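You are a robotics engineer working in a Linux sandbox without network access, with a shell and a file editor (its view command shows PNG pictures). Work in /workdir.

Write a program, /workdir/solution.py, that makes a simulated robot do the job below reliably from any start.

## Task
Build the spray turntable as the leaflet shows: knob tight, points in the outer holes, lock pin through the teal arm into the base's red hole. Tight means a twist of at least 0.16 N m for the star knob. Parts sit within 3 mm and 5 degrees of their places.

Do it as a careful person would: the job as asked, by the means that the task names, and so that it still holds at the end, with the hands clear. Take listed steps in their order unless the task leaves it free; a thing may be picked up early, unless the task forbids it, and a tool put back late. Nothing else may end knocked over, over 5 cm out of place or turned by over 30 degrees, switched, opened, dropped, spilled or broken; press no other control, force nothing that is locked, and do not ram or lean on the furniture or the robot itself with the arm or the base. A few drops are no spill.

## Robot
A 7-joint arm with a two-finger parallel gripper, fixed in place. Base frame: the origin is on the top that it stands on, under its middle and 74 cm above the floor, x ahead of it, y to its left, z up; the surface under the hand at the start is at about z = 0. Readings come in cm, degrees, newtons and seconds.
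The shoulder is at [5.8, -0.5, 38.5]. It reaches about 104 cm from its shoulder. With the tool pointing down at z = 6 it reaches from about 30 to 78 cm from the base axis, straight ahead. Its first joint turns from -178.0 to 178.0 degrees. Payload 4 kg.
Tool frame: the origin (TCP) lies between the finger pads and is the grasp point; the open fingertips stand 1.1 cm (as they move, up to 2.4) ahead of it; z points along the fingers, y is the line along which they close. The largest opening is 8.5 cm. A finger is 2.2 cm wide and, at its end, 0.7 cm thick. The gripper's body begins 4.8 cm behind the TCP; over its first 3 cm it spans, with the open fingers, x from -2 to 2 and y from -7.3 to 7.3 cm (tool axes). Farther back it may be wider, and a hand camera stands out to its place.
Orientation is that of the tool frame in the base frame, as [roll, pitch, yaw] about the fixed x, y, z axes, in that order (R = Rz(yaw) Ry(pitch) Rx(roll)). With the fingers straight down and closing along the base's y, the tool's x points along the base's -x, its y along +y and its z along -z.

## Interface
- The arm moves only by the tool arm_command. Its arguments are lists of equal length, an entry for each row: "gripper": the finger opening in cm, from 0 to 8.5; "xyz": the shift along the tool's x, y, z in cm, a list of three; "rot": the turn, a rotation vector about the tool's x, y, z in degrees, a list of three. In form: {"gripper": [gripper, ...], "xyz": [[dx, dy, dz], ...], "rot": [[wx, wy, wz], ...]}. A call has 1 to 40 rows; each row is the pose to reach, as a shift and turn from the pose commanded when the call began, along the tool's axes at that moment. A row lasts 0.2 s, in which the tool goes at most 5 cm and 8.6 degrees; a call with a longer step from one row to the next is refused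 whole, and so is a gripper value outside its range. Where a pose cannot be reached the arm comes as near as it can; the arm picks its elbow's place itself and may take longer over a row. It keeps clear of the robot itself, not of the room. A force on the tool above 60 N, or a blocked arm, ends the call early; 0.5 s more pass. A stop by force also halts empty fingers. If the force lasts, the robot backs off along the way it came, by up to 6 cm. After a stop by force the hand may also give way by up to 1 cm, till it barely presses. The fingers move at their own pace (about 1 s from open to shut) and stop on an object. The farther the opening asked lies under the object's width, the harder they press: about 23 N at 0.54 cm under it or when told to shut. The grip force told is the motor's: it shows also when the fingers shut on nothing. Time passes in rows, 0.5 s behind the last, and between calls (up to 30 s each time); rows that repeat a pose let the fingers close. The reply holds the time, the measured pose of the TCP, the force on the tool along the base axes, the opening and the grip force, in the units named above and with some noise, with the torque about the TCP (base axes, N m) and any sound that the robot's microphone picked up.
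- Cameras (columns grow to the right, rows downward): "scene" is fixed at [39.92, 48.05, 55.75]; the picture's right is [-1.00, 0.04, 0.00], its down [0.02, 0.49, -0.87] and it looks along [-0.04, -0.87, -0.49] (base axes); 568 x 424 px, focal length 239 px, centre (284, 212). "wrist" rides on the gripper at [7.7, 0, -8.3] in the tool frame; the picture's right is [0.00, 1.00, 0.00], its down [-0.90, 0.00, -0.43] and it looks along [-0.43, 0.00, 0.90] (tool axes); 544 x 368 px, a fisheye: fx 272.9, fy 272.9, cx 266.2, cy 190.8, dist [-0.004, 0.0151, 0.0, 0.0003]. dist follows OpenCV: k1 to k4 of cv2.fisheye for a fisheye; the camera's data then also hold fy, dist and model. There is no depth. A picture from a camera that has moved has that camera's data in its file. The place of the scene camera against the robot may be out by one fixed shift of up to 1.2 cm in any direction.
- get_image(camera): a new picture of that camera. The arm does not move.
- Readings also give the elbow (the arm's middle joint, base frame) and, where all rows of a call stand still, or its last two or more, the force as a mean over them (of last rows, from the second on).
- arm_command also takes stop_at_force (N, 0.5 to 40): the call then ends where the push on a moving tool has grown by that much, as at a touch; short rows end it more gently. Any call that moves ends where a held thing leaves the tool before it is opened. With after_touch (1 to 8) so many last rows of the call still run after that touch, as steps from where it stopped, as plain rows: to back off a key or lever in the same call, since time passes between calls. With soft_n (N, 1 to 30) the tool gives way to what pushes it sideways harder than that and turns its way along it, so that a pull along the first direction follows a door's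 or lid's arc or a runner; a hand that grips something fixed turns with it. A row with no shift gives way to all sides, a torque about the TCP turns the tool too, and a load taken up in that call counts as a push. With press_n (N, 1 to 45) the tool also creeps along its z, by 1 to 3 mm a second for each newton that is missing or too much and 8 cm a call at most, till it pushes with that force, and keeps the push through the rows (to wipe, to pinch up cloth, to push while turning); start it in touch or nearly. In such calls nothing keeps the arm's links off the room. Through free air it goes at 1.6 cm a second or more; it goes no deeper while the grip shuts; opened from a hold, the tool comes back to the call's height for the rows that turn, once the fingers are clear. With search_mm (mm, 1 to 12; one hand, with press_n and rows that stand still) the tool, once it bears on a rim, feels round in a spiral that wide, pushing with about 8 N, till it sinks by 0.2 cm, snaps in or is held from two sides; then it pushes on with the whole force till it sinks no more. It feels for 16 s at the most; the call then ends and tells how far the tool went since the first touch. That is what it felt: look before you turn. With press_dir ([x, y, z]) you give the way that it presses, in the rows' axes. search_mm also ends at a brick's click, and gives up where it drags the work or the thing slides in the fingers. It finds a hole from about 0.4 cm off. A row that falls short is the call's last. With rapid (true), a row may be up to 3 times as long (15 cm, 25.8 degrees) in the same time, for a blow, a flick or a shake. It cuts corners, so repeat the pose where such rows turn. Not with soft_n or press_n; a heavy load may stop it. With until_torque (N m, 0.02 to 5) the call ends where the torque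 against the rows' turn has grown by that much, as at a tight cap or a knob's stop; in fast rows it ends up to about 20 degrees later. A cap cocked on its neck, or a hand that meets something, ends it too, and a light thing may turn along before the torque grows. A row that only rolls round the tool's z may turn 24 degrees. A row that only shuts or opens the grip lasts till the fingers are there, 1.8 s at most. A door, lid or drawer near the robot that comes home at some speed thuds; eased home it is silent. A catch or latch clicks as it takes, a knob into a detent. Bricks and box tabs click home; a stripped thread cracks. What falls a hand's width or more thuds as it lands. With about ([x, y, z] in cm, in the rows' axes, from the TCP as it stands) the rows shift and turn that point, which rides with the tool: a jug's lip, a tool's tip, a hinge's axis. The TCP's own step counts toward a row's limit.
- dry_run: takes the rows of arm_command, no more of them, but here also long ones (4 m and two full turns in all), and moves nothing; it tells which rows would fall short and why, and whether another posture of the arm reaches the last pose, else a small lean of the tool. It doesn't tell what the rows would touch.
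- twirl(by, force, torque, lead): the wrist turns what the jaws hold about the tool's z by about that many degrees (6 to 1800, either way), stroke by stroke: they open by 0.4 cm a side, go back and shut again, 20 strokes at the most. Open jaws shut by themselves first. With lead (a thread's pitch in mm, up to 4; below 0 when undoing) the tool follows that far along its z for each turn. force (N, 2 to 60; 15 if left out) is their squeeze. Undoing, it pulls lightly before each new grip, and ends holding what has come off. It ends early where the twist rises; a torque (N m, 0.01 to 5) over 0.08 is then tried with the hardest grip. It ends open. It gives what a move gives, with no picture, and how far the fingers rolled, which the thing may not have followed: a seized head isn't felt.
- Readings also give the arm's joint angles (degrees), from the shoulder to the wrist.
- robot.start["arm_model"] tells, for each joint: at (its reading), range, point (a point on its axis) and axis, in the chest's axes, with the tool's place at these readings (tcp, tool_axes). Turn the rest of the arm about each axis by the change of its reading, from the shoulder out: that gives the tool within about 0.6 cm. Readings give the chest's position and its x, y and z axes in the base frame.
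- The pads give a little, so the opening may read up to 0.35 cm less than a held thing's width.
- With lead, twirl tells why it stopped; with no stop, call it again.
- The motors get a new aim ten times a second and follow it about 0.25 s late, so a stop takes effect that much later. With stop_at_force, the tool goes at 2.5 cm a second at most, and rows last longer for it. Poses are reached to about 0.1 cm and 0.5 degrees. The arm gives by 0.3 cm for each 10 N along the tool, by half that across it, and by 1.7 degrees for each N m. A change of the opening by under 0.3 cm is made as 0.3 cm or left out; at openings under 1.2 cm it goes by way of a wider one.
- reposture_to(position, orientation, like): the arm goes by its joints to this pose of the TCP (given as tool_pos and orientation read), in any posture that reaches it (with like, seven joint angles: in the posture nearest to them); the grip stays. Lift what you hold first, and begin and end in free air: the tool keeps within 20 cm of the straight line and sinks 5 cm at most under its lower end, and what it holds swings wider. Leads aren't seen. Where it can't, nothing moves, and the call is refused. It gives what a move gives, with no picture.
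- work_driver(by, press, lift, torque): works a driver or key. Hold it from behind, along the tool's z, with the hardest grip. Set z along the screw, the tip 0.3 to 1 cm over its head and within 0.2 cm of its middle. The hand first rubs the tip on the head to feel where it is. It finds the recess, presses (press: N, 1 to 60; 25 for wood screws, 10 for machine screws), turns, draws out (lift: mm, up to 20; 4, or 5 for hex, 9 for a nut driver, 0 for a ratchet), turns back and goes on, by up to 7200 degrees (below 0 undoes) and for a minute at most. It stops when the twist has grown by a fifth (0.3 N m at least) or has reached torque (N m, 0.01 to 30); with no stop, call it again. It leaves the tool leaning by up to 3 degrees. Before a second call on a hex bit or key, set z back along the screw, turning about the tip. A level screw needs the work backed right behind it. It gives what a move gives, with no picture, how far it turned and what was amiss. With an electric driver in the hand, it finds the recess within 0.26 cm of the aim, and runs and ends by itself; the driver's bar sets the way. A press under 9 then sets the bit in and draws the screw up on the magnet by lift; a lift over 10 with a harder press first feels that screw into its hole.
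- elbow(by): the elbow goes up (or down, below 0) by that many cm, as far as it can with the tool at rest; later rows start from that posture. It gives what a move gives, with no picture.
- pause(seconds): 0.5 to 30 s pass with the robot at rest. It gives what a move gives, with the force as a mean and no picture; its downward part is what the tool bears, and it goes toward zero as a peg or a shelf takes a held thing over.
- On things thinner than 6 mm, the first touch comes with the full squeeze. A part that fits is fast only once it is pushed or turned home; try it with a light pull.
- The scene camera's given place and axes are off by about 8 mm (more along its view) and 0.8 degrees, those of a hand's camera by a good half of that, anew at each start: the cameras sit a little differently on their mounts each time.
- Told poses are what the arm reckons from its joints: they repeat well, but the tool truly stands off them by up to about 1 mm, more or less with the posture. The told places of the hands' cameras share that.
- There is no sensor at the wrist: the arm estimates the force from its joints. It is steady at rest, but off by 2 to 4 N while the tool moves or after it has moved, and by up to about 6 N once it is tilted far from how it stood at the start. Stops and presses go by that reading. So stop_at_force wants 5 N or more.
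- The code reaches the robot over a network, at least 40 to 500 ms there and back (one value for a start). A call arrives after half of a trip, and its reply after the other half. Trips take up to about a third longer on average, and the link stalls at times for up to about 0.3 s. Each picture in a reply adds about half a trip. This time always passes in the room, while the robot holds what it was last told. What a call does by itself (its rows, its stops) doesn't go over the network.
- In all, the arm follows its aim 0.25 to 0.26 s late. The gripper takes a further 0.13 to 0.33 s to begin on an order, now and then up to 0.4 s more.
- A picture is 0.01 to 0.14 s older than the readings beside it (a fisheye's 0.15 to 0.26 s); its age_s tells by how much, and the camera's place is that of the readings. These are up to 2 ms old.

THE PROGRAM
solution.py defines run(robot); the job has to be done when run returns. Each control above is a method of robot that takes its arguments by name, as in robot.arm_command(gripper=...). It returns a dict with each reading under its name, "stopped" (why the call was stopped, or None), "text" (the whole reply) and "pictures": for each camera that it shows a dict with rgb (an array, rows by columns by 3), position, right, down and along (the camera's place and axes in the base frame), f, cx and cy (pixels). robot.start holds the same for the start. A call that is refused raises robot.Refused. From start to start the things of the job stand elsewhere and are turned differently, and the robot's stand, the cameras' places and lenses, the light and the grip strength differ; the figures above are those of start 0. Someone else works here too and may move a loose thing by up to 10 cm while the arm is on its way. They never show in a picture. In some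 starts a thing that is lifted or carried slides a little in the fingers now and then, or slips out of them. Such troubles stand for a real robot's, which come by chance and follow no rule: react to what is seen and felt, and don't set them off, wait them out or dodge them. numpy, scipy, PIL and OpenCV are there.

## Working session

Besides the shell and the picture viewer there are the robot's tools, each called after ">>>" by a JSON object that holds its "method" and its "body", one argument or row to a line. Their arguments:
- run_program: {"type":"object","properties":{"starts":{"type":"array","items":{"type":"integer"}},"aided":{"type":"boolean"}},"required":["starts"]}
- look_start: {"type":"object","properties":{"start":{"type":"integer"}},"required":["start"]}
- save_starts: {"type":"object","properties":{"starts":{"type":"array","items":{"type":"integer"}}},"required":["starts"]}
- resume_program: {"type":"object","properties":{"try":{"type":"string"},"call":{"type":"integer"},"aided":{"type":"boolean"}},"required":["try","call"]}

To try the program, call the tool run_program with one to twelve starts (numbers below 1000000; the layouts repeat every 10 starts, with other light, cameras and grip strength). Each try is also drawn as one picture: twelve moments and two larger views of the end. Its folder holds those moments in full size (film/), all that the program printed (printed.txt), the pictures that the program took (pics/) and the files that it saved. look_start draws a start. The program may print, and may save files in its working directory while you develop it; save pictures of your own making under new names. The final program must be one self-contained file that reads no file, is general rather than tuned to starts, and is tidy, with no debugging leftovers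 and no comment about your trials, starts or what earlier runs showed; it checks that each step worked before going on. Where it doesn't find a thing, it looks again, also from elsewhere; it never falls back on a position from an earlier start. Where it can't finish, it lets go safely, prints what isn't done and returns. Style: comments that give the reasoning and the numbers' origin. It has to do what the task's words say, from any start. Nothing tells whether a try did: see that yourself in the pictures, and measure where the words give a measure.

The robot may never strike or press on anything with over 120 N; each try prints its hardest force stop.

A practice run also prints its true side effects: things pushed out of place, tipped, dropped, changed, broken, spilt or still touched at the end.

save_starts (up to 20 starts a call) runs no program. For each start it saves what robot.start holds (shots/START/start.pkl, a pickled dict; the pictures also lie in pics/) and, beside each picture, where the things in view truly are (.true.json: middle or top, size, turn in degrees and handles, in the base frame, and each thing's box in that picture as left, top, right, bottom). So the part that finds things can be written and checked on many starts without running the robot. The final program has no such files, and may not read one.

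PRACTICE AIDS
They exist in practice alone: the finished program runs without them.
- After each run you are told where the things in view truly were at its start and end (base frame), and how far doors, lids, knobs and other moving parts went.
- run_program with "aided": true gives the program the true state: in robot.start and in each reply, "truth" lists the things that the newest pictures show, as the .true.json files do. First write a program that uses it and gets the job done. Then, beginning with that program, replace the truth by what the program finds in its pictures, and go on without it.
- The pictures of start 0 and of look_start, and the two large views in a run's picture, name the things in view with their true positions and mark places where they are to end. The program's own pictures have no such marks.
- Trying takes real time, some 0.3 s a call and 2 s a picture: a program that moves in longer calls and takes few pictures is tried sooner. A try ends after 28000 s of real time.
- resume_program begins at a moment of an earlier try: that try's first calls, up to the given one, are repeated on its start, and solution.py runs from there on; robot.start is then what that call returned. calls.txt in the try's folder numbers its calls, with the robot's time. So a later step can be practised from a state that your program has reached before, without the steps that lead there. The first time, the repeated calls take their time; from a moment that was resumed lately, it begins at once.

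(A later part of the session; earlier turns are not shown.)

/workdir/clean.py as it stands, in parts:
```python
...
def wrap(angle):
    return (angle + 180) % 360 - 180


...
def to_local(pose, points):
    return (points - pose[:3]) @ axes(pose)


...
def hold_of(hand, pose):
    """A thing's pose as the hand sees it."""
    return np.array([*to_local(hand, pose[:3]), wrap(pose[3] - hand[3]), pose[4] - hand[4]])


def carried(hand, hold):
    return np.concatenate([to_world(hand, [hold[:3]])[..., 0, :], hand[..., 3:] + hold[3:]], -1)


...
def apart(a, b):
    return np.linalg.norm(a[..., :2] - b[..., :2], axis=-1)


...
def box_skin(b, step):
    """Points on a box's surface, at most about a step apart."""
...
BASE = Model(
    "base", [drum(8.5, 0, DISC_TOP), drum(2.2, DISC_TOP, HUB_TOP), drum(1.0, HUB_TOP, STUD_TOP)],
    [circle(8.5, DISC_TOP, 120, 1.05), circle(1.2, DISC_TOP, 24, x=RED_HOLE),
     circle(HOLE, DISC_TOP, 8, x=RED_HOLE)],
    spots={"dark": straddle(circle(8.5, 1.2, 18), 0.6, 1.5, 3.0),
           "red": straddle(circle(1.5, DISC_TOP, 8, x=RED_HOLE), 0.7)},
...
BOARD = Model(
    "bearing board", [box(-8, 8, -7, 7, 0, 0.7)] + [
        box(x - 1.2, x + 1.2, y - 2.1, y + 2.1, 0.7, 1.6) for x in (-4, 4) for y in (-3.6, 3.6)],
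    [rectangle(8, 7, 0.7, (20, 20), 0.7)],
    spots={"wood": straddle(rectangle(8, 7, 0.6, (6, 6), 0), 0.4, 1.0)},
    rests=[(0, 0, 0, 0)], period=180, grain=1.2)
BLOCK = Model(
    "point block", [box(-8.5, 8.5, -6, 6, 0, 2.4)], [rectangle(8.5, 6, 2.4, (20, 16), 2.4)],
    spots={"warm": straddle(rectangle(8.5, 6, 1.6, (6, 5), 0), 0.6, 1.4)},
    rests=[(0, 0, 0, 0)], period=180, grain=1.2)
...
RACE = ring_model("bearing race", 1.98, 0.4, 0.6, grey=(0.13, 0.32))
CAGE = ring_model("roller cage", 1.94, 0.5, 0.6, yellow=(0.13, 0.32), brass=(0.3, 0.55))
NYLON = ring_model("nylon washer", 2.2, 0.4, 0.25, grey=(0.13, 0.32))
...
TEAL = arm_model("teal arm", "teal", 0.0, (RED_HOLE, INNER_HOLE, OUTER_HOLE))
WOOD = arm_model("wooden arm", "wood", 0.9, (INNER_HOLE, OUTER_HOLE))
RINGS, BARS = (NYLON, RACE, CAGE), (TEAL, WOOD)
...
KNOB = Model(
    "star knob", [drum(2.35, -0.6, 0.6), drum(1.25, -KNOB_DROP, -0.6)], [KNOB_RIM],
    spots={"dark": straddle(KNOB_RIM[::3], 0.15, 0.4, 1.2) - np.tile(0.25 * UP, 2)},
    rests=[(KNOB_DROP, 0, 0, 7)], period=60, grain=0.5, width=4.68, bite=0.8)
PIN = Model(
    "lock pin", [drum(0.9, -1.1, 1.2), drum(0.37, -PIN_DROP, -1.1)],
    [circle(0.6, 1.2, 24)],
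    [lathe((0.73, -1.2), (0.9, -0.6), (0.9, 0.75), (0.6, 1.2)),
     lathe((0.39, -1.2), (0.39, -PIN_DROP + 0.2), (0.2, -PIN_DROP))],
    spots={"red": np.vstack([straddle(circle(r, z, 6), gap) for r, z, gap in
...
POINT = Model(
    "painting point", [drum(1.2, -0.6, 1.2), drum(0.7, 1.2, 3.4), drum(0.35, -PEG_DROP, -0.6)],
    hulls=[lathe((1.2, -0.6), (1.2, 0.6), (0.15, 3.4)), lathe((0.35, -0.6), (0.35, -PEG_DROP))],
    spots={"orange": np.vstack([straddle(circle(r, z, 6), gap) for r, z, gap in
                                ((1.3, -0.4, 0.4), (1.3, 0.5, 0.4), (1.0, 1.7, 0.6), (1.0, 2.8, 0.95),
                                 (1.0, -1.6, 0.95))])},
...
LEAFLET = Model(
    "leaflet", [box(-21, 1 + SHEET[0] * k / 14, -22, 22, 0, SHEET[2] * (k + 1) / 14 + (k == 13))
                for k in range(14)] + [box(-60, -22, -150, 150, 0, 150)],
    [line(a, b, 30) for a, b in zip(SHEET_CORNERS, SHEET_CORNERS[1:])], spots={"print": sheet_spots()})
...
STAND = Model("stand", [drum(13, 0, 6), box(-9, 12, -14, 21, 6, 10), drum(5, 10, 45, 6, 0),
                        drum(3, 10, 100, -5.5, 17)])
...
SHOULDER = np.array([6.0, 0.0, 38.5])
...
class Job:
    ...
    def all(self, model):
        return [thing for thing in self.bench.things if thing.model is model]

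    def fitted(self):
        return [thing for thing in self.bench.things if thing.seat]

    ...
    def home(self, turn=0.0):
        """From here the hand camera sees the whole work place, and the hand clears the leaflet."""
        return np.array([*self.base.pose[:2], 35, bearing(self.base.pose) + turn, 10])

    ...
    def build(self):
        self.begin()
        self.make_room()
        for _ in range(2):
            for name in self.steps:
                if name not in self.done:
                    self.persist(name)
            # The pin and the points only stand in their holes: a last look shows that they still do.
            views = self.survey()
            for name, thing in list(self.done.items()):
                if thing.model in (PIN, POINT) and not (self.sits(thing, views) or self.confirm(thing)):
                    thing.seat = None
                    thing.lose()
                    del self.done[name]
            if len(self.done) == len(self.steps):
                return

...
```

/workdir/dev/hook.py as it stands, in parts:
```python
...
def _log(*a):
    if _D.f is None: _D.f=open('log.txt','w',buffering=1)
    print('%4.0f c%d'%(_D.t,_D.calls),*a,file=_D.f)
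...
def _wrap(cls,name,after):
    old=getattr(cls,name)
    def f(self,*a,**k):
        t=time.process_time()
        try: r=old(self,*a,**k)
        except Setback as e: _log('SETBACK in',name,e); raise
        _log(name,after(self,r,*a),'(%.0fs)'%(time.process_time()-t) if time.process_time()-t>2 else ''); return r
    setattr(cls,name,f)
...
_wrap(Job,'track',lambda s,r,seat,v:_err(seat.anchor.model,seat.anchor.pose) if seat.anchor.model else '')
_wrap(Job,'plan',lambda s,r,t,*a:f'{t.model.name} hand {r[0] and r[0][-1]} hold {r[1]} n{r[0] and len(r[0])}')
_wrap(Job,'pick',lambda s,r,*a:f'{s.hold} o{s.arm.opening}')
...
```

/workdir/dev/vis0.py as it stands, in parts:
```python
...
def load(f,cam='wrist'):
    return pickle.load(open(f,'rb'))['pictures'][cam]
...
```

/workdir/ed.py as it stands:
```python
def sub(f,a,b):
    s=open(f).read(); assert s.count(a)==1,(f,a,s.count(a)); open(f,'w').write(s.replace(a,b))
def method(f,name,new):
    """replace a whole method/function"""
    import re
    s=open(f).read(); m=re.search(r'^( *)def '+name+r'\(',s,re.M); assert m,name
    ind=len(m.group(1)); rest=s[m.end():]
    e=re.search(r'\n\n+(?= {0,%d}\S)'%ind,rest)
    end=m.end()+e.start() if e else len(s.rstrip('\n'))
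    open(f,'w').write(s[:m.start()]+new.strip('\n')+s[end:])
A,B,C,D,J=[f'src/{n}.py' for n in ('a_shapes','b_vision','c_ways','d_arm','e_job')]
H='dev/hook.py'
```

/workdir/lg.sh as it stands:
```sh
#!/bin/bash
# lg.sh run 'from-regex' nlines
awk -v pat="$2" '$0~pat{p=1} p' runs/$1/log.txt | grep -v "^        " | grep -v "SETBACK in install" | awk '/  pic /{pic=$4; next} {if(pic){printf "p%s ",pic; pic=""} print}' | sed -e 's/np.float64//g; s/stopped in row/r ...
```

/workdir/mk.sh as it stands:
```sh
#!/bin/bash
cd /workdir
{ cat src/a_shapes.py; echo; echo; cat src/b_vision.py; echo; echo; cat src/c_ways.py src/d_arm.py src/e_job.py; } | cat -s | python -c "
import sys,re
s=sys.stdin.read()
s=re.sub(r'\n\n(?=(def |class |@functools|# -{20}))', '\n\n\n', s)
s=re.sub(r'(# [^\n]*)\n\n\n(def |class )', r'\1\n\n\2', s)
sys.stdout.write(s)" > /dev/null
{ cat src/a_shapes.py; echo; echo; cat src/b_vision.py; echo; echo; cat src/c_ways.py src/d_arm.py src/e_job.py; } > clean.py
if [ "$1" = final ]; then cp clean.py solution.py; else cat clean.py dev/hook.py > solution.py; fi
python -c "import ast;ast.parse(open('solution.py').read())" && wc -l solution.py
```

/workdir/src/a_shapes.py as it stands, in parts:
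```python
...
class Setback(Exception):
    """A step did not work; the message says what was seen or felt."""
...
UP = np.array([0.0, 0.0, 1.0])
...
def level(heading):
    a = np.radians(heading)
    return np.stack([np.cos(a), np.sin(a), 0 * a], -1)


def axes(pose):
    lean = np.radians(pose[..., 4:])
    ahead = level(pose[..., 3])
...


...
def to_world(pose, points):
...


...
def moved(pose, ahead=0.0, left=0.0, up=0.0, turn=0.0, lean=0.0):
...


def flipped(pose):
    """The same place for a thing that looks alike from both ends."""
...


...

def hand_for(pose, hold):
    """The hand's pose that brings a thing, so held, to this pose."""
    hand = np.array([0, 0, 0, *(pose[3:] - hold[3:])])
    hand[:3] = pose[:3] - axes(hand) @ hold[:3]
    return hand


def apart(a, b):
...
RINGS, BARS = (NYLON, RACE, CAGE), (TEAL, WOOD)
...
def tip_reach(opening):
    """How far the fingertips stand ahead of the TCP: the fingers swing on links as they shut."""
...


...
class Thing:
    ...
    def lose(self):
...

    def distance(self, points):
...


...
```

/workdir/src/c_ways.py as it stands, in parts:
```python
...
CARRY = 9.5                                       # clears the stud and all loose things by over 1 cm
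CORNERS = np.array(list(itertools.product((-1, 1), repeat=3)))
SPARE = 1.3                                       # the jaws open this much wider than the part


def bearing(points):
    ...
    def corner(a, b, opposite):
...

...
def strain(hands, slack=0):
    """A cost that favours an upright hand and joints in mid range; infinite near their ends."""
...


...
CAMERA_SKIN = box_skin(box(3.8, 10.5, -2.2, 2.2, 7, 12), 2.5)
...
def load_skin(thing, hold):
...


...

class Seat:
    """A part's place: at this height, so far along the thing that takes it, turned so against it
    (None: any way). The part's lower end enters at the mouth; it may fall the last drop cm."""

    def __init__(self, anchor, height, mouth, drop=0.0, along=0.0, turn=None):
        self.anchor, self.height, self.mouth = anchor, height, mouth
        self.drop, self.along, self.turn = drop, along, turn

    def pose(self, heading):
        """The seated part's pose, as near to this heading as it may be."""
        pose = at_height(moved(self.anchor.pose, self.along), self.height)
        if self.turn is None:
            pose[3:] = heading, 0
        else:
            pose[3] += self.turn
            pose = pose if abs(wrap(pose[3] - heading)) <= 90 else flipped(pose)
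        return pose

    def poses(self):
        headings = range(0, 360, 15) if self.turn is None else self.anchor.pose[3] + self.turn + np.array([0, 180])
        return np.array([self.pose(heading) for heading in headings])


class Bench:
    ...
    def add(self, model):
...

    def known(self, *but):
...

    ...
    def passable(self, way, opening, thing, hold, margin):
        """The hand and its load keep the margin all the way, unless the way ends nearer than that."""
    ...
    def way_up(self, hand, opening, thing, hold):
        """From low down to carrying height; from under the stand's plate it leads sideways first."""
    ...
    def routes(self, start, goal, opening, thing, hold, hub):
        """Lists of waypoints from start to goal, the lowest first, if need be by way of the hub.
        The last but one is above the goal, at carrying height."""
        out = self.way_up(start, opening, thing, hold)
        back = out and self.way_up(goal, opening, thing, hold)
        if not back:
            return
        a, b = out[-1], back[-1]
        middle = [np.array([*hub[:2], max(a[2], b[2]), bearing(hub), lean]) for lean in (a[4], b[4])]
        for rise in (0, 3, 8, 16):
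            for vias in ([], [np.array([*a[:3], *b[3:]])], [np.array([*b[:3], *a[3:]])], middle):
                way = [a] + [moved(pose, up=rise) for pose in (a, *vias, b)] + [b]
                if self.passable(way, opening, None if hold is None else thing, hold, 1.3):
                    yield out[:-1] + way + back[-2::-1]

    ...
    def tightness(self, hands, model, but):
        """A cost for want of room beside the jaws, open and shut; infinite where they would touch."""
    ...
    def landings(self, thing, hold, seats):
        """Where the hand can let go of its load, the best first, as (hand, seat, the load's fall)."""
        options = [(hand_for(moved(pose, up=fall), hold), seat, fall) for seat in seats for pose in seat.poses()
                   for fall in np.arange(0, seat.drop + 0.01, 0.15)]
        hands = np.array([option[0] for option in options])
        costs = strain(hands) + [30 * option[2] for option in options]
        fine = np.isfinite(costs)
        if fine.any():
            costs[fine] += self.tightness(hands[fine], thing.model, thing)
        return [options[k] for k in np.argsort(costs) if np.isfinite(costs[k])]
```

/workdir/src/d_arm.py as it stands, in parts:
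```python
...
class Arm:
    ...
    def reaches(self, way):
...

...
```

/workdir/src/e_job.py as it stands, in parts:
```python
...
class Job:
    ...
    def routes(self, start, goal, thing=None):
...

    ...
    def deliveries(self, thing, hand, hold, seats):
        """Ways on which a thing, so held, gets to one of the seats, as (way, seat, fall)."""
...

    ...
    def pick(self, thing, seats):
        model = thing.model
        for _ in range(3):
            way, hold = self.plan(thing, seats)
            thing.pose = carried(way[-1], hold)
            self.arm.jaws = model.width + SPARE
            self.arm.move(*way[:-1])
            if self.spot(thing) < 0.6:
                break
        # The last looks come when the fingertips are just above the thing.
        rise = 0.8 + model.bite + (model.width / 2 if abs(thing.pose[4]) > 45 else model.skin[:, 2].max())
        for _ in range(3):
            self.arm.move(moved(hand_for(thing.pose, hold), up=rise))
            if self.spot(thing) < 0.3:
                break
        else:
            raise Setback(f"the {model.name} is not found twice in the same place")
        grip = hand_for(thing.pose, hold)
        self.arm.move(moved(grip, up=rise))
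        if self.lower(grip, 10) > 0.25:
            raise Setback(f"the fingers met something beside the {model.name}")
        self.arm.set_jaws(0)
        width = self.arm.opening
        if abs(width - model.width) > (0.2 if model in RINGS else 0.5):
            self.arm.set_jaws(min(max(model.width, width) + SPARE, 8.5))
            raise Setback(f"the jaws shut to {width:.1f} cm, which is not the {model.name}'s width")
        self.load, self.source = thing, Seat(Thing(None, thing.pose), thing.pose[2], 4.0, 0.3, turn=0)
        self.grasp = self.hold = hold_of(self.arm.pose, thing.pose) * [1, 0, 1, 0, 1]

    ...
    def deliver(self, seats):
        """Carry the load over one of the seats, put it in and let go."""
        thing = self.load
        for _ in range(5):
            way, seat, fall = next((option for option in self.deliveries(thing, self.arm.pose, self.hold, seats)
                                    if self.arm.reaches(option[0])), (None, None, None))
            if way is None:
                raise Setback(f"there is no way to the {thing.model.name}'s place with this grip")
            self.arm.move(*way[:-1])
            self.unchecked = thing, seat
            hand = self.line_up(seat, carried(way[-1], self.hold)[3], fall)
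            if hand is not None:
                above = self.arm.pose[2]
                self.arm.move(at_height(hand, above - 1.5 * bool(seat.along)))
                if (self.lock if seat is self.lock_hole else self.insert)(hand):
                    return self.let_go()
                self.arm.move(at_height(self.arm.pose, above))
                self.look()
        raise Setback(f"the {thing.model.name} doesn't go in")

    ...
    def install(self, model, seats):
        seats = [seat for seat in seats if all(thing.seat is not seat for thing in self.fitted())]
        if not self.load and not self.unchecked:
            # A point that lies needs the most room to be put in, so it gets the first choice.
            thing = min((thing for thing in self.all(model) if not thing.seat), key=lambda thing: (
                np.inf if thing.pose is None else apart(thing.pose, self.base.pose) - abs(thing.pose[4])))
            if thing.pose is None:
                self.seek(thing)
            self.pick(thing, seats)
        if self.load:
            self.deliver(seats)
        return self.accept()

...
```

```bash
cd /workdir && ./lg.sh 015_start51 'teal arm elbow' 130 200 | grep -v -e " elbow {" | awk '/ dry /{n++; if(n%12==1)print; next}{print}'
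```

```text
 169 c96 persist =================== teal arm elbow 6 
 169 c97 dry would fall short: row 31, 32, 33, 34 (row 31: the arm would meet the robot's body; short by 0.0 cm and 23.0 degrees; another posture of the arm reache
 169 c109 dry would fall short: row 31, 32, 33, 34 (row 31: the arm would meet the robot's body; short by 0.0 cm and 23.0 degrees; another posture of the arm reache
 169 c121 dry would fall short: row 31, 32 (row 31: the arm would meet the robot's body; short by 0.0 cm and 8.0 degrees; another posture of the arm reaches the las
 169 c124 plan wooden arm hand [ 15.45 26.53 2.72 180.12 10. ] hold [ 10.12 0. -3.63 0. -10. ] n7 
p24 197 c130 spot wooden arm 0.05 [ 4.91 26.52 0.9 180.1 0. ] err[-0.09 0.02 -0. ] a0.1 tilt0 
p25 200 c132 spot wooden arm 0.03 [ 4.94 26.53 0.9 180.06 0. ] err[-0.06 0.03 -0. ] a0.1 tilt0 
 204 c134 arm_c {'stop_at_force': 10} [15.48, 26.51, 2.8] F [0.3, -1.4, 0.8] o 5.37 [ 53 53 -11 133 -17 0 137] 
 206 c135 pick [10.07 -0. -3.7 -0. -9.9 ] o3.99 
p26 219 c141 measure_hold s1.00 [ 9.85 0.01 -4.63 0.03 -15.26] [34.84 30.01 9.48 57.63 -5.33] err[-0.06 0.01 -0.02] a-0.4 tilt5 
 219 c141 track [ 34.93 30.05 5.4 147.52 -0. ] err[-0.07 0.05 -0. ] a0.5 tilt0 
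p27 230 c148 measure_hold s0.97 [ 9.65 -0. -5.32 -0.03 -19.19] [42.18 37.66 31.53 45.85 -9.06] err[-0.12 -0.04 -0.07] a-0.2 tilt9 
p28 236 c152 measure_hold s0.95 [ 9.59 0.01 -5.45 -0.02 -19.84] [ 31.94 40.11 31.19 106.34 -10.08] err[-0.06 0.01 0.09] a0.3 tilt10 
p29 244 c156 measure_hold s0.98 [ 9.45 0.01 -5.86 0.06 -22.2 ] [ 44.93 27.56 30.83 -13.88 -12.46] err[-0.07 0.06 -0.07] a0.1 tilt12 
 244 c156 take_stock mount [ 0.32 -0.1 0.58 -0.31 -0.09 0.03]
 257 c167 SETBACK in put_back there is no room to set the wooden arm down
p30 268 c174 measure_hold s0.98 [ 9.35 0.02 -6.02 0.06 -23.09] [ 35.59 42.09 30.66 21.75 -13.45] err[-0.11 -0.01 0.06] a-0.2 tilt14 
p31 274 c178 measure_hold s0.84 [ 9.33 0.01 -6.03 0.04 -23.16] [ 27.82 48.44 30.72 81.1 -13.17] err[-0.08 0.04 0.12] a0.1 tilt14 
p32 281 c182 measure_hold s0.63 [ 9.24 0.16 -6.69 0.67 -28.8 ] [ 34.26 32.15 30.07 -38.02 -18.79] err[ 0.46 -0.15 0.87] a1.0 tilt22 
 281 c182 take_stock mount [ 0.32 -0.1 0.58 -0.31 -0.09 0.03]
 289 c185 dry would fall short: row 25, 26, 27, 28, 29, 30 (row 25: joint 6, 7 at its end (1 is at the shoulder); short by 0.1 cm and 38.0 degrees; another posture 
 292 c187 SETBACK in put_back there is no room to set the wooden arm down
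p33 303 c194 measure_hold s0.98 [ 8.58 0.03 -7.54 0.12 -32.43] [ 37.99 39.32 29.09 71.13 -22.05] err[-0.11 0.02 -0.01] a0.1 tilt22 
p34 310 c198 measure_hold s1.00 [ 8.56 -0. -7.58 -0.01 -32.69] [ 28.43 37.45 29.03 131.21 -22.8 ] err[-0.07 -0.05 0.03] a0.2 tilt23 
p35 317 c202 measure_hold s0.98 [ 8.54 0.04 -7.6 0.18 -32.81] [ 44.38 31.98 29.01 11.34 -22.84] err[-0.02 -0.02 -0.09] a0.3 tilt23 
 317 c202 take_stock mount [ 0.32 -0.1 0.58 -0.31 -0.09 0.03]
p36 338 c210 measure_hold s0.96 [ 8.18 -0.02 -8.13 -0.08 -36.35] [ 4.91 26.66 9.86 179.8 -3.11] err[-0.09 -0.04 -0.04] a-0.2 tilt3 
 338 c210 track 
p37 343 c214 measure_hold s0.98 [ 8.12 -0.01 -8.2 -0.05 -36.78] [ 4.96 26.59 10.28 179.89 -0.42] err[-0.04 -0.01 -0.02] a-0.1 tilt0 
 343 c214 track 
p38 345 c216 measure_hold s0.97 [ 8.08 -0.02 -8.26 -0.09 -37.15] [ 4.91 26.52 5.48 179.87 -0.51] err[ 0.01 0.02 -0.02] a-0.1 tilt1 
 345 c216 track 
 350 c218 arm_c {'stop_at_force': 7} [16.32, 26.52, 2.63] F [1.1, -0.2, -1.7] o 3.99 [ 30 64 -17 114 -16 34 154] 
 350 c218 insert True [ -0.04 -0.01 0.03 -359.79 0.15] hand [ 16.36 26.53 2.6 180.15 37.15] 
 355 c221 put_back 
p41 381 c235 take_stock mount [ 0.32 -0.1 0.58 -0.31 -0.09 0.03]
 381 c246 dry would fall short: row 25, 26, 27, 28, 29, 30, 31, 32, 33, 34, 35, 36, 37, 38, 39, 40 (row 25: the arm would meet the robot's body; short by 0.0 cm and
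 381 c258 dry would fall short: row 25, 26, 27, 28, 29, 30, 31, 32, 33, 34, 35, 36, 37, 38, 39, 40 (row 25: the arm would meet the robot's body; short by 0.0 cm and
 381 c264 plan wooden arm hand [15.24 26.52 2.46 0.37 0. ] hold [-10.5 -0. -1.56 0. -0. ] n6 
p42 406 c267 spot wooden arm 0.10 [ 4.84 26.46 0.9 0.37 -0. ] err[-0.06 0.06 0. ] a0.4 tilt0 
p43 409 c269 spot wooden arm 0.01 [ 4.85 26.46 0.9 0.36 -0. ] err[-0.05 0.06 0. ] a0.4 tilt0 
 413 c271 arm_c {'stop_at_force': 10} [15.38, 26.62, 2.44] F [-1.9, 0.0, 1.2] o 5.37 [ 69 52 -2 137 -7 -9 -62] 
 415 c272 pick [-10.54 -0. -1.6 -0. 0.2 ] o3.99 
p44 425 c277 measure_hold s0.27 [-10.48 -0.06 -1.6 0.24 1.35] [35.02 30.01 10.52 57.97 0.65] err[-0.08 -0.19 2.82] a-0.0 tilt14 
 425 c277 track [ 34.87 29.92 5.4 140.56 -0. ] err[-0.13 -0.08 -0. ] a-6.4 tilt0 
p45 427 c279 measure_hold s0.55 [-9.87 -0. -3.49 -0.04 10.65] [35.21 30.44 7.83 50.44 9.39] err[0.31 0.44 0.33] a0.4 tilt10 
 427 c279 track [ 34.93 30.25 5.4 150.07 -0. ] err[-0.07 0.25 -0. ] a4.1 tilt2 
p46 431 c282 measure_hold s0.13 [-10.18 0. -3.3 -0.19 8.42] [34.72 30.04 10.64 59.65 -2.13] err[0.02 0.14 2.44] a-0.4 tilt11 
 431 c282 track [ 34.87 29.91 5.4 137.37 -0. ] err[-0.13 -0.09 -0. ] a-9.6 tilt0 
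p47 433 c284 measure_hold s0.14 [-9.71 -0.11 -3.52 0.37 12.03] [35.21 30.23 9.61 47.99 3.14] err[0.31 0.23 2.71] a-0.0 tilt16 
 433 c284 track [ 34.98 29.96 5.4 137.63 -0. ] err[-0.12 -0.04 -0. ] a4.6 tilt0 
p48 436 c286 measure_hold s0.15 [-9.83 0.14 -3.4 -0.66 11.23] [34.87 30.09 9.73 46.9 -0.29] err[0.17 0.39 3.03] a-0.1 tilt14 
 436 c286 track [ 35.02 30. 5.4 133.3 -0. ] err[-0.08 0. -0. ] a0.3 tilt0 
p49 438 c288 measure_hold s0.15 [-9.77 -0.03 -3.48 0.09 11.86] [35.07 29.93 9.63 44.04 0.43] err[0.27 0.23 3.03] a0.0 tilt15 
 438 c288 track [ 35.02 30. 5.4 130.28 -0. ] err[-0.08 -0. -0. ] a-2.7 tilt0 
 445 c291 arm_c {'stop_at_force': 7} [42.81, 36.66, 6.82] F [-0.3, -1.3, 3.5] o 3.99 [40 61 -8 75 7 57 -9] 
 445 c291 insert True [ -0.03 0.01 0.02 -360.09 -0.44] hand [ 42.84 36.65 6.8 400.19 -11.86] 
p50 448 c294 SETBACK in track the base is not where it was
 448 c294 SETBACK in confirm the base is not where it was
 448 c294 SETBACK in persist wooden arm failed 7 times
```

>>> {"method": "look_start", "body": {
  "start": 51
}}

```text
time_s: 0.0
tool_pos: [31.74, 40.13, 29.38]
orientation: [-180.0, 0.0, -179.9]
contact_force: [0.0, 0.0, 0.0]
moment: [0.0, 0.0, 0.0]
opening: 8.52
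finger_force: 0.1
joint angles: [51.3, 29.0, -9.0, 89.9, 4.9, 61.5, 118.6]
elbow: [19.1, 15.51, 75.33]
chest position: [-0.0, 0.01, 38.48]
chest axes: [[1.0, 0.0004, 0.0], [-0.0004, 1.0, 0.0], [0.0, 0.0, 1.0]]
pictures: runs/016_start51/pics/000_scene.png, runs/016_start51/pics/000_wrist.png
```

View /workdir/runs/016_start51/pics/000_scene.png

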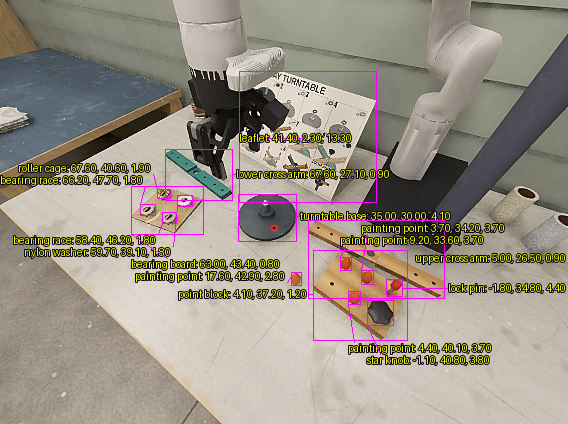

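```bash
cd /workdir && ./mk.sh && timeout 500 python t19.py 0 1 2 3 4 5 6 7 8 9 2>&1 | grep -e layout -e " arm " -e FAIL | cut -c1-170; python - <<'E'
import pickle,numpy as np
np.set_printoptions(precision=1,suppress=True)
LY=pickle.load(open('/workdir/v/layouts.pkl','rb'))
for n,p in LY[1]: print(n,p)
E
```

```text
1650 solution.py
layout 0
  teal arm           pick [ 61.2 -42.    2.5 311.    0. ] hold [ 4.  -1.6 -0. ] n 6 6 zmax 12 place [ 49.1  -8.8   7.  -46.    0. ] fall 0.00 0.3s
  wooden arm         pick [ 25.4  -2.2   2.7 312.  -15. ] hold [-3.5 -2.8 15. ] n 6 8 zmax 12 place [ 54.9  -8.8   7.2  44.  -15. ] fall 0.00 0.3s
layout 1
  teal arm           pick [ 63.6  27.7   2.5 351.    0. ] hold [ 4.  -1.6 -0. ] n 6 6 zmax 12 place [ 31.6  32.2   7.  327.    0. ] fall 0.00 0.3s
  wooden arm         pick [  15.5   26.5    2.5 -180.     0. ] hold [10.5 -1.6  0. ] n 6 6 zmax 15 place [ 29.3  21.2   7.  417.    0. ] fall 0.00 0.3s
layout 2
  teal arm           pick [ 29.8  13.6   2.5 268.    0. ] hold [ 4.  -1.6 -0. ] n 6 6 zmax 12 place [24.7 40.1  7.  13.   0. ] fall 0.00 0.2s
  wooden arm         pick [24.5 71.2  2.5 92.   5. ] hold [ 3.9 -1.9 -5. ] n 6 6 zmax 12 place [ 29.5  37.1   7.  103.    5. ] fall 0.00 0.3s
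layout 3
  teal arm           pick [ 56.6 -37.1   2.5 319.    0. ] hold [ 4.  -1.6 -0. ] n 6 6 zmax 12 place [ 42.1 -14.2   7.   33.    0. ] fall 0.00 0.3s
  wooden arm         pick [ 24.    1.2   2.7 297.  -25. ] hold [-3.2 -3.5 25. ] n 6 6 zmax 12 place [ 47.9 -15.7   7.2 -57.  -25. ] fall 0.00 0.3s
layout 4
  teal arm           pick [ 19.6  -2.2   2.6  53.  -35. ] hold [-4.5 -5.2 35. ] n 6 8 zmax 12 place [ 48.5  20.    7.1  49.  -35. ] fall 0.00 0.3s
  wooden arm         pick [54.8 42.8  2.5 33.   0. ] hold [ 4.  -1.6  0. ] n 6 6 zmax 15 place [ 41.1  17.6   7.  -41.    0. ] fall 0.00 0.4s
layout 5
  teal arm           pick [ 68.4 -25.1   2.5 -47.    0. ] hold [ 4.  -1.6  0. ] n 6 6 zmax 12 place [ 44.   -0.9   7.  -75.    0. ] fall 0.00 0.3s
  wooden arm         pick [ 21.2  20.9   2.5 302.    0. ] hold [ 4.  -1.6 -0. ] n 6 6 zmax 12 place [41.1 -5.8  7.  15.   0. ] fall 0.00 0.3s
layout 6
  teal arm           pick [ 63.9 -32.    2.5 325.    0. ] hold [ 4.  -1.6 -0. ] n 6 6 zmax 12 place [47.3 -8.9  7.  28.   0. ] fall 0.00 0.3s
  wooden arm         pick [ 24.7  18.1   2.5 316.    0. ] hold [ 4.  -1.6 -0. ] n 6 6 zmax 12 place [ 48.9  -3.5   7.  298.    0. ] fall 0.00 0.3s
layout 7
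  teal arm           pick [ 62.7 -24.7   2.5 302.    0. ] hold [ 4.  -1.6 -0. ] n 6 6 zmax 12 place [46.5 -6.6  7.  84.   0. ] fall 0.00 0.3s
  wooden arm         pick [ 22.1  14.6   2.7 312.  -30. ] hold [-3.  -3.8 30. ] n 6 6 zmax 12 place [ 51.4  -3.1   7.2 354.  -30. ] fall 0.00 0.3s
layout 8
  teal arm           pick [ 62.7 -28.4   2.5 319.    0. ] hold [ 4.  -1.6 -0. ] n 6 6 zmax 12 place [ 41.7   0.2   7.  -41.    0. ] fall 0.00 0.3s
  wooden arm         pick [ 24.1  12.6   2.8 141.   20. ] hold [  3.3  -3.2 -20. ] n 7 8 zmax 15 place [41.9 -5.6  7.3 49.  20. ] fall 0.00 0.6s
layout 9
  teal arm           pick [ 54.4 -43.3   2.5 307.    0. ] hold [ 4.  -1.6 -0. ] n 6 6 zmax 12 place [ 41.9 -21.2   7.   53.    0. ] fall 0.00 0.3s
  wooden arm         pick [ 26.2  -1.5   2.7 320.  -15. ] hold [-3.5 -2.8 15. ] n 6 8 zmax 12 place [ 47.6 -20.5   7.2 323.  -15. ] fall 0.00 0.3s
base [ 35.  30.   0. 147.   0.]
bearing race [  66.2   47.7    1.8 -169.     0. ]
roller cage [  67.6   40.6    1.9 -169.     0. ]
bearing race [  58.4   46.2    1.8 -169.     0. ]
teal arm [ 67.6  27.1   0.9 171.    0. ]
wooden arm [   5.    26.5    0.9 -180.     0. ]
nylon washer [  59.7   39.1    1.8 -169.     0. ]
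lock pin [ -1.8  34.8   7.1 173.    0. ]
painting point [17.6 42.9  2.1 73.   0. ]
painting point [  9.2  33.6   3.  173.    0. ]
painting point [  4.4  40.1   3.  173.    0. ]
painting point [  3.7  34.2   3.  173.    0. ]
star knob [ -1.1  40.8   4.6 173.    0. ]
bearing board [  63.    43.4    0.  -169.     0. ]
point block [  4.1  37.2   0.  173.    0. ]
stand [0. 0. 0. 0. 0.]
leaflet [ 42.8  12.7   0.  439.8   0. ]
```

```bash
cd /workdir && cat > t50.py <<'E'
import pickle
exec(open('clean.py').read())
np.set_printoptions(precision=0,suppress=True,linewidth=200)
LY=pickle.load(open('v/layouts.pkl','rb'))
for s in range(10):
    L=LY[s]; b=L[0][1]; lf=[p for n,p in L if n=='leaflet'][0]
    f=np.array([*b[:3],lf[3]+180,0])
    print(s,'base',b[:2],'r %.0f'%apart(b,SHOULDER),'facing %.0f'%wrap(f[3]),end=' | ')
    for n,p in L:
        if n in('leaflet','teal arm','wooden arm','bearing board','point block') or n=='painting point' and p[2]<2.5:
            print(n[:4],to_local(f,p[:3])[:2],'%.0f'%(wrap(2*(p[3]-f[3]))/2),end=' ')
    print()
E
python t50.py
```

```text
0 base [ 52. -12.] r 47 facing -149 | teal [ 7. 35.] -80 wood [ 18. -26.] -79 poin [ -1. -22.] -61 bear [-15.  21.] -41 leaf [23.  7.] 0 
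1 base [35. 30.] r 42 facing -100 | teal [-3. 33.] -89 wood [  9. -29.] -80 pain [-10. -19.] -7 bear [-18.  25.] -69 poin [ -2. -32.] -87 leaf [16. 11.] 0 
2 base [29. 41.] r 47 facing -174 | teal [ 2. 31.] 82 wood [  0. -34.] 86 bear [-15.  31.] 50 poin [-13. -21.] -82 leaf [13. -6.] 0 
3 base [ 46. -12.] r 41 facing -130 | teal [12. 29.] 89 wood [  2. -29.] 67 poin [-22. -27.] 62 bear [-2. 36.] -88 leaf [16. -0.] -0 
4 base [44. 15.] r 41 facing 155 | teal [16. 32.] 78 wood [ -0. -33.] 58 poin [-14. -24.] -89 bear [-6. 23.] 73 leaf [ 17. -27.] 0 
5 base [45. -5.] r 39 facing -136 | teal [-3. 35.] 89 wood [  0. -31.] 78 pain [-16. -46.] -69 poin [-22. -26.] -54 bear [-17.  31.] -86 leaf [15.  3.] 0 
6 base [51. -7.] r 45 facing -143 | teal [ 3. 32.] -72 wood [  5. -32.] -81 poin [-10. -25.] 73 bear [-16.  21.] -86 leaf [21.  7.] 0 
7 base [47. -3.] r 41 facing -147 | teal [-1. 31.] 89 wood [ 12. -33.] -81 pain [-19. -28.] 61 poin [ -5. -26.] -59 bear [-19.  23.] -41 leaf [18.  6.] -0 
8 base [45. -2.] r 39 facing -124 | teal [12. 33.] 83 wood [ -1. -30.] 85 poin [-23. -15.] 70 bear [-3. 39.] -77 leaf [17.  8.] -0 
9 base [ 44. -18.] r 42 facing -135 | teal [11. 29.] 82 wood [  2. -29.] -85 bear [-13.  23.] -54 poin [-16. -27.] 64 leaf [19. -2.] 0 
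```

```bash
cd /workdir && rm -rf src_015 && cp -r src src_015 && cat > e1.py <<'E'
from ed import *
method(A,'hand_for','''
def hand_for(pose, hold):
    """The hand's pose that brings a thing, so held, to this pose."""
    hand = pose - hold
    hand[..., :3] = pose[..., :3] - (axes(hand) @ hold[..., :3, None])[..., 0]
    return hand
''')
sub(C,'''SPARE = 1.3                                       # the jaws open this much wider than the part
''','''SPARE = 1.3                                       # the jaws open this much wider than the part
OVERHANG = 7.5                                    # gripped further off its middle, an arm tips in the pads
''')
sub(C,'''class Seat:
''','''def tips(hold):
    return abs(to_local(hold, -1.5 * UP)[0]) > OVERHANG


def kind_of(hold):
    return tuple(hold.round(1))


@functools.lru_cache
def holds_for(model, tilt):
    """The ways to hold a thing that lies with this lean, as (costs, holds)."""
    lying = abs(tilt) > 45
    # An arm is best gripped just clear of its notch, with the camera over its bore.
    offsets = [side * x for x in (4, 5.5, 7, 9, 11, 13, 15) for side in (1, -1)] if model in BARS else [0]
    options = []
    for lean, offset, share in itertools.product(range(-40, 86 if lying else 46, 5), offsets, (1, 0.65, 0.35, 0.12)):
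        # A leaning pad reaches lowest with one corner, so the part goes towards that corner.
        aside = -0.45 * np.clip(lean / 20, -1, 1)
        for shift in {aside, aside * (not lying)}:
            spot = np.array([shift, 0, model.bite * share - tip_reach(model.width), 0, tilt - lean])
            cost = 9 * abs(offset) + 4 * max(-offset, 0) + 60 * (1 - share) + lying * spot[4] ** 2 / 50
            if share * model.bite > 0.08 and -50 < -spot[4] < 86 or lying and abs(lean) < 30:
                options.append((cost, [*to_world(spot, [[offset, 0, 0]])[0], *spot[3:]]))
    return tuple(map(np.array, zip(*options)))


class Seat:
''')
sub(C,'''        out = self.way_up(start, opening, thing, hold)
''','''        if hold is not None and tips(hold) and to_world(start, load_skin(thing, hold))[:, 2].min() < 0.5:
            drag = [start, moved(start, up=0.2), moved(goal, up=0.2), goal]
            if (self.passable(drag, opening, thing, hold, 0.6)
                    and self.passable([goal, moved(goal, up=CARRY)], opening + SPARE, thing, None, 0.6)):
                yield drag
            return
        out = self.way_up(start, opening, thing, hold)
''')
sub(C,'''The last but one is above the goal, at carrying height."""''','''The last but one is above the goal. An arm that would tip is dragged, not lifted."""''')
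method(C,'grips','''
    def grips(self, thing, barred):
        """The grips that have room, the best first, as (hand, hold); but none of the barred kinds."""
        model, pose = thing.model, thing.pose
        if abs(pose[4]) > 3 or model in BARS:
            poses = [pose, flipped(pose)]
        else:
            poses = [moved(pose, turn=turn) for turn in range(0, 360, model.period or 15)]
        options = [(*holds_for(model, round(pose[4], 1)), pose) for pose in poses]
        costs, holds, hands = map(np.concatenate, zip(*[(c, h, hand_for(pose, h)) for c, h, pose in options]))
        costs += np.maximum(strain(hands), strain(hands + [0, 0, 7, 0, 0]))
        if model in BARS:
            costs[thing.distance(to_world(hands, CAMERA_SKIN)).min(1) < 0.4] = np.inf
        order = [k for k in np.argsort(costs) if np.isfinite(costs[k]) and kind_of(holds[k]) not in barred]
        for batch in np.array_split(order, len(order) // 150 + 1):
            if len(batch):
                tight = self.tightness(hands[batch], model, thing)
                for k in batch[np.argsort(costs[batch] + tight)][:np.isfinite(tight).sum()]:
                    yield hands[k], holds[k]
''')
sub(C,'''                   for fall in np.arange(0, seat.drop + 0.01, 0.15)]
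        hands = np.array([option[0] for option in options])
''','''                   for fall in np.arange(0, seat.drop + 0.01, 0.15) if not (seat.anchor.model and tips(hold))]
        hands = np.reshape([option[0] for option in options], (-1, 5))
''')
sub(C,'''        return [options[k] for k in np.argsort(costs) if np.isfinite(costs[k])]
''','''        return [options[k] for k in np.argsort(costs) if np.isfinite(costs[k])]

    def berths(self, thing):
        """Free places on the table for an arm or a part that lies, the nearest first."""
        here, skin = thing.pose, thing.model.skin
        height, lean = thing.model.rests[-1][:2]
        rest = np.array([*here[:2], height, here[3], np.copysign(lean, here[4])])
        shifts = [(0, 0)] + [length * level(side)[:2] for length in (2, 4, 6, 9, 12, 17, 24) for side in range(0, 360, 30)]
        poses = np.array([moved(rest, *shift, turn=turn) for shift in shifts for turn in range(-180, 180, 12)])
        travel = np.linalg.norm(to_world(poses, skin) - to_world(here, skin), axis=-1).max(1)
        for pose in poses[np.argsort(travel)]:
            way = np.linspace(pose, rest, 8)[:8 if thing.model in BARS else 1]
            gaps = self.gaps(way, skin, thing)[:, 1:]
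            if gaps[0].min() > 0.7 and gaps.min() > -0.05:
                yield pose
''')
method(J,'plan','''
    def plan(self, thing, seats, barred):
        """A way to a grip from which the thing can be taken to one of the seats, and its hold; or None.
        The kinds of hold that fit none of the seats are added to the barred ones."""
        tried = collections.Counter()
        for hand, hold in self.bench.grips(thing, barred):
            # Grips that hold the thing alike land alike: a few of each kind are enough.
            kind = kind_of(hold)
            tried[kind] += 1
            if kind in barred or tried[kind] > 3:
                continue
            if not self.bench.landings(thing, hold, seats):
                barred.add(kind)
                continue
            approach = None
            for onward, _, _ in self.deliveries(thing, hand, hold, seats):
                approach = approach or next(filter(self.arm.reaches, itertools.islice(
                    self.routes(self.arm.pose, hand, thing), 3)), None)
                if not approach:
                    break
                if self.arm.reaches(approach + onward):
                    return approach, hold
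            if len(tried.keys() - barred) > 60:
                break

    def berths(self, thing, seats):
        """Places on the table from which a part can be taken to one of the seats, if it can't as it lies."""
        here, barred, berths = thing.pose, set(), []
        if (thing.model in BARS or abs(here[4]) > 45) and not self.plan(thing, seats, barred):
            for pose in itertools.islice(self.bench.berths(thing), 900):
                thing.pose = pose
                if self.plan(thing, seats, barred):
                    berths.append(Seat(Thing(None, pose), pose[2], -0.5, 0.3, turn=0))
                thing.pose = here
                if len(berths) == 6:
                    break
        return berths
''')
sub(J,'''            way, hold = self.plan(thing, seats)
''','''            way, hold = self.plan(thing, seats, set()) or (None, None)
            if not way:
                self.mistakes.append((model, thing.pose))
                thing.lose()
                raise Setback(f"there is no way to take the {model.name} to its place")
''')
sub(J,'''            self.unchecked = thing, seat
''','''            self.unchecked = (thing, seat) if seat.anchor.model else None
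''')
sub(J,'''            self.pick(thing, seats)
        if self.load:''','''            for _ in range(3):
                berths = self.berths(thing, seats)
                self.pick(thing, berths or seats)
                if not berths:
                    break
                self.deliver(berths)
        if self.load:''')
E
python e1.py && ./mk.sh && grep -n "accept()" -B22 src/e_job.py | tail -26
```

```text
1713 solution.py
522-                thing.seat = None
523-                thing.lose()
524-        if not good:
525-            raise Setback(f"the {thing.model.name} is not seen in its place")
526-        return thing
527-
528-    def install(self, model, seats):
529-        seats = [seat for seat in seats if all(thing.seat is not seat for thing in self.fitted())]
530-        if not self.load and not self.unchecked:
531-            # A point that lies needs the most room to be put in, so it gets the first choice.
532-            thing = min((thing for thing in self.all(model) if not thing.seat), key=lambda thing: (
533-                np.inf if thing.pose is None else apart(thing.pose, self.base.pose) - abs(thing.pose[4])))
534-            if thing.pose is None:
535-                self.seek(thing)
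536-            for _ in range(3):
537-                berths = self.berths(thing, seats)
538-                self.pick(thing, berths or seats)
539-                if not berths:
540-                    break
541-                self.deliver(berths)
542-        if self.load:
543-            self.deliver(seats)
544:        return self.accept()
```

```bash
cd /workdir && cat > e2.py <<'E'
from ed import *
sub(J,'''            for _ in range(3):
                berths = self.berths(thing, seats)
                self.pick(thing, berths or seats)
                if not berths:
                    break
                self.deliver(berths)
''','''            for _ in range(2):
                berths = self.berths(thing, seats)
                if not berths:
                    break
                self.pick(thing, berths)
                self.deliver(berths)
            self.pick(thing, seats)
''')
sub(H,"""f'{t.model.name} hand {r[0] and r[0][-1]} hold {r[1]} n{r[0] and len(r[0])}')""","""f'{t.model.name} hand {r[0][-1]} hold {r[1]} n{len(r[0])}' if r else 'noplan')
_wrap(Job,'berths',lambda s,r,t,*a:f'{[b.anchor.pose for b in r]}')""")
sub(H,"        _log(name,after(self,r,*a),","        if r is None and name=='plan' or r==[] and name=='berths' if not isinstance(r,(np.ndarray,np.generic)) else False: return r\n        _log(name,after(self,r,*a),")
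E
python e2.py && ./mk.sh && cat > t51.py <<'E'
# offline planner test on true (0-9) and made-up (10+) layouts
import pickle,time,sys
exec(open('clean.py').read())
np.set_printoptions(precision=1,suppress=True,linewidth=170)
LY=pickle.load(open('v/layouts.pkl','rb'))
class R:
    start={}
    Refused=KeyError
class FA:
    jaws=5.
    def reaches(s,w): return True
MOD={m.name:m for m in (BASE,BOARD,BLOCK,TEAL,WOOD,KNOB,PIN,POINT,NYLON,RACE,CAGE,LEAFLET,STAND)}
def made(seed):
    g=np.random.default_rng(seed); U=g.uniform
    while 1:
        bb=U(-27,62); b=np.array([*(SHOULDER+U(39,47)*level(bb))[:2],0,U(0,360),0]); f=np.array([*b[:3],U(-205,-100),0])
        def at(x,y,a,z=0): return moved(f,x,y,z,a)
        L=[('base',b),('teal arm',at(U(-3,16),U(29,35),U(70,110),.9)),('wooden arm',at(U(-1,18),-U(26,34),U(58,105),.9)),
           ('point block',at(U(-23,-1),-U(15,32),U(55,125))),('bearing board',at(U(-19,-2),U(21,39),U(50,140))),('leaflet',at(U(15,23),U(-8,11),180))]
        T=[Thing(MOD[n],p) for n,p in L]+[Thing(STAND,np.zeros(5))]
        ok=all(apart(t.pose,0*b)>20 and apart(t.pose,0*b)<78 for t in T[1:5])
        for a in T[:5]:
            sk=to_world(a.pose,np.vstack([box_skin(x,1.5) for x in a.model.boxes]))
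            ok=ok and all(o.distance(sk).min()>1 for o in T if o is not a)
        if ok and T[5].distance(np.array([[0,0,5],[6,0,40.]])).min()>6: break
    src=LY[0]; D=dict(src)
    for n,p in src:
        if n in('bearing race','roller cage','nylon washer','lock pin','star knob','painting point'):
            h='bearing board' if MOD[n] in RINGS else 'point block'
            L.append((n,carried(dict(L)[h],hold_of(D[h],p))))
    k=[i for i,(n,p) in enumerate(L) if n=='painting point'][0]
    while 1:
        p=moved(b,*(U(10,45)*level(U(0,360)))[:2],1.33,U(0,360),111)
        if 28<apart(p,0*b)<75 and all(o.distance(to_world(p,POINT.skin)).min()>1.5 for o in T): break
    L[k]=('painting point',p)
    return L
def brief(way,hold): return f'pick {way[-1]} hold {hold[[0,2,4]]} off {to_local(hold,-1.5*UP)[0]:.1f}'
if __name__=='__main__':
  for s in range(int(sys.argv[1]),int(sys.argv[2])):
    j=Job(R()); j.arm=FA()
    for n,p in LY[s][:] if s<10 else made(s):
        if n!='stand':
            t=next(t for t in j.bench.things if t.model.name==n and t.pose is None); t.pose=p.copy()
    if s==2: j.leaflet.pose=np.array([11.1,44.8,0,7,0])
    j.arm.pose=j.home(); print('layout',s,j.base.pose[:2],flush=True)
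    for name,f in j.steps.items():
        if not hasattr(f,'args'): continue
        model,seats=f.args
        t0=time.time(); seats=[x for x in seats if all(t.seat is not x for t in j.fitted())]
        t=min([t for t in j.all(model) if not t.seat],key=lambda t:apart(t.pose,j.base.pose)-abs(t.pose[4]))
        B=j.berths(t,seats)
        if B:
            r=j.plan(t,B,set())
            if r:
                w2,seat,fall=next(j.deliveries(t,r[0][-1],r[1],B)); print('   PARK',name,t.pose,'->',seat.anchor.pose,brief(*r),len(B),'%.1fs'%(time.time()-t0)); t.pose=seat.anchor.pose
            else: print('   NOPARK',name,t.pose,[b.anchor.pose for b in B[:2]])
        r=j.plan(t,seats,set())
        if r is None: print('   FAIL',name,t.pose,'%.1fs'%(time.time()-t0),flush=True); t.seat=seats[0]; t.pose=t.seat.pose(0); continue
        way,hold=r
        w2,seat,fall=next(j.deliveries(t,way[-1],hold,seats))
        if B or s<10 and (model in BARS and (abs(way[-1][4])>1 or abs(hold[0])>4.5) or abs(t.pose[4])>45): print('  %-18s'%name,brief(way,hold),'place',w2[-1],'fall %.2f'%fall,'%.1fs'%(time.time()-t0),flush=True)
        t.seat=seat; t.pose=seat.pose(carried(w2[-1],hold)[3]); j.arm.pose=moved(w2[-1],up=6)
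        if model is TEAL: t.pose[3]=j.base.pose[3]
E
(timeout 550 python t51.py 0 10 > o1.txt 2>&1 &) ; timeout 550 python t51.py 10 25 > o2.txt 2>&1; cut -c1-210 o1.txt o2.txt
```

```text
1716 solution.py
layout 0 [ 51.9 -11.7]
  wooden arm         pick [ 25.4  -2.2   2.7 312.  -15. ] hold [-3.5 -2.8 15. ] off 3.8 place [ 54.9  -8.8   7.2  44.  -15. ] fall 0.00 0.6s
layout 1 [35. 30.]
   PARK wooden arm [   5.    26.5    0.9 -180.     0. ] -> [   6.7   27.5    0.9 -180.     0. ] pick [  16.    26.5    2.5 -180.     0. ] hold [11.  -1.6  0. ] off -11.0 6 23.5s
  wooden arm         pick [  13.9   27.5    2.7 -180.    15. ] hold [  6.4  -3.6 -15. ] off -6.8 place [ 31.1  24.    7.2 417.   15. ] fall 0.00 24.0s
layout 2 [28.6 41. ]
  wooden arm         pick [24.5 71.2  2.5 92.   5. ] hold [ 3.9 -1.9 -5. ] off -3.9 place [ 29.5  37.1   7.  103.    5. ] fall 0.00 0.3s
layout 3 [ 45.5 -12. ]
  wooden arm         pick [ 24.    1.2   2.7 297.  -25. ] hold [-3.2 -3.5 25. ] off 3.7 place [ 47.9 -15.7   7.2 -57.  -25. ] fall 0.00 0.5s
layout 4 [44.1 15. ]
  teal arm           pick [ 19.3  -2.6   2.6  53.  -35. ] hold [-4.1 -5.  35. ] off 5.3 place [ 48.1  19.7   7.1  49.  -35. ] fall 0.00 0.6s
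layout 5 [45.  -4.8]
layout 6 [50.8 -7. ]
layout 7 [46.9 -2.6]
  wooden arm         pick [ 22.1  14.6   2.7 312.  -30. ] hold [-3.  -3.8 30. ] off 3.8 place [ 51.4  -3.1   7.2 354.  -30. ] fall 0.00 0.4s
  painting point 1   pick [ 46.7  32.4   2.7  94.  -35. ] hold [  0.   -1.9 -76. ] off -0.4 place [ 46.6  12.8   8.1 345.   76. ] fall 0.75 6.4s
layout 8 [44.7 -2.4]
  wooden arm         pick [ 24.1  12.6   2.8 141.   20. ] hold [  3.3  -3.2 -20. ] off -3.7 place [41.9 -5.6  7.3 49.  20. ] fall 0.00 1.3s
layout 9 [ 44.3 -18. ]
  wooden arm         pick [ 26.2  -1.5   2.7 320.  -15. ] hold [-3.5 -2.8 15. ] off 3.8 place [ 47.6 -20.5   7.2 323.  -15. ] fall 0.00 0.5s
layout 10 [ 45.6 -10.5]
layout 11 [47.5 12.7]
   FAIL painting point 2 [ 30.6  32.3   3.  -16.8   0. ] 75.6s
layout 12 [45.9  4.8]
   PARK painting point 1 [ 56.3  11.3   1.3 106.  111. ] -> [ 55.8  13.2   1.3 106.  111. ] pick [ 56.4  11.2   3.3 286.  -10. ] hold [   0.2   -1.9 -101. ] off -0.4 6 66.4s
  painting point 1   pick [ 56.   12.6   3.2 286.  -20. ] hold [  0.   -1.9 -91. ] off -0.4 place [ 60.2   9.1   7.6 285.   91. ] fall 0.75 68.9s
layout 13 [43.7 17.4]
   NOPARK painting point 1 [ 28.   26.2   1.3 401.2 111. ] [array([ 26.7,  22.4,   1.3, 473.2, 111. ]), array([ 26.1,  20.5,   1.3, 473.2, 111. ])]
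   FAIL painting point 1 [ 28.   26.2   1.3 401.2 111. ] 152.9s
layout 14 [45.6  8.6]
   FAIL painting point 2 [23.6 34.   3.  -8.   0. ] 49.8s
layout 15 [38.1 23.2]
layout 16 [34.8 30.4]
   PARK painting point 1 [ 30.2  42.1   1.3 328.7 111. ] -> [ 29.2  40.4   1.3 328.7 111. ] pick [ 30.4  42.    3.7 328.7  -5. ] hold [  0.   -2.3 116. ] off 0.8 6 13.3s
  painting point 1   pick [ 28.2  41.    2.9 508.7 -35. ] hold [  0.   -1.9 -76. ] off -0.4 place [48.3 26.9  8.1 45.  76. ] fall 0.75 14.0s
layout 17 [51.3  5.6]
   PARK painting point 1 [ 62.9  22.    1.3 565.4 111. ] -> [ 61.3  23.1   1.3 565.4 111. ] pick [ 63.4  22.2   3.2 745.4 -15. ] hold [  0.   -1.9 -96. ] off -0.4 6 21.9s
  painting point 1   pick [ 61.9  23.4   3.2 745.4 -20. ] hold [  0.   -1.9 -91. ] off -0.4 place [ 56.6  20.9   7.5 300.   91. ] fall 0.60 23.0s
layout 18 [25.5 36. ]
```

```bash
cd /workdir && cat > t52.py <<'E'
exec(open('t51.py').read().split("if __name__")[0])
from PIL import Image,ImageDraw
def plot(j,fn,extra=()):
    im=Image.new('RGB',(560,640),'white'); d=ImageDraw.Draw(im)
    P=lambda p:(p[0]*5+110,-p[1]*5+360)
    for t in j.bench.known():
        for b in t.model.boxes[:-1] if t.model is LEAFLET else t.model.boxes:
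            pts=to_world(t.pose,box_skin(b,1)); h=cv2.convexHull(np.float32(pts[:,:2]))[:,0]
            d.polygon([P(p) for p in h],outline={TEAL:'teal',WOOD:'brown',POINT:'orange',PIN:'red'}.get(t.model,'gray'))
    return im
def setup(s,upto):
    j=Job(R()); j.arm=FA()
    for n,p in LY[s][:] if s<10 else made(s):
        if n!='stand':
            t=next(t for t in j.bench.things if t.model.name==n and t.pose is None); t.pose=p.copy()
    if s==2: j.leaflet.pose=np.array([11.1,44.8,0,7,0])
    j.arm.pose=j.home()
    for name,f in j.steps.items():
        if name==upto: return j,f
        if not hasattr(f,'args'): continue
        model,seats=f.args
        seats=[x for x in seats if all(t.seat is not x for t in j.fitted())]
        t=min([t for t in j.all(model) if not t.seat],key=lambda t:apart(t.pose,j.base.pose)-abs(t.pose[4]))
        t.seat=seats[0]; t.pose=t.seat.pose(j.base.pose[3])
if __name__=='__main__':
    ims=[plot(setup(s,'painting point 1')[0],0) for s in (11,13,14)]
    o=Image.new('RGB',(1680,640)); [o.paste(im,(560*k,0)) for k,im in enumerate(ims)]; o.save('v/plan.png')
E
timeout 100 python t52.py
```

```text
(no output)
```

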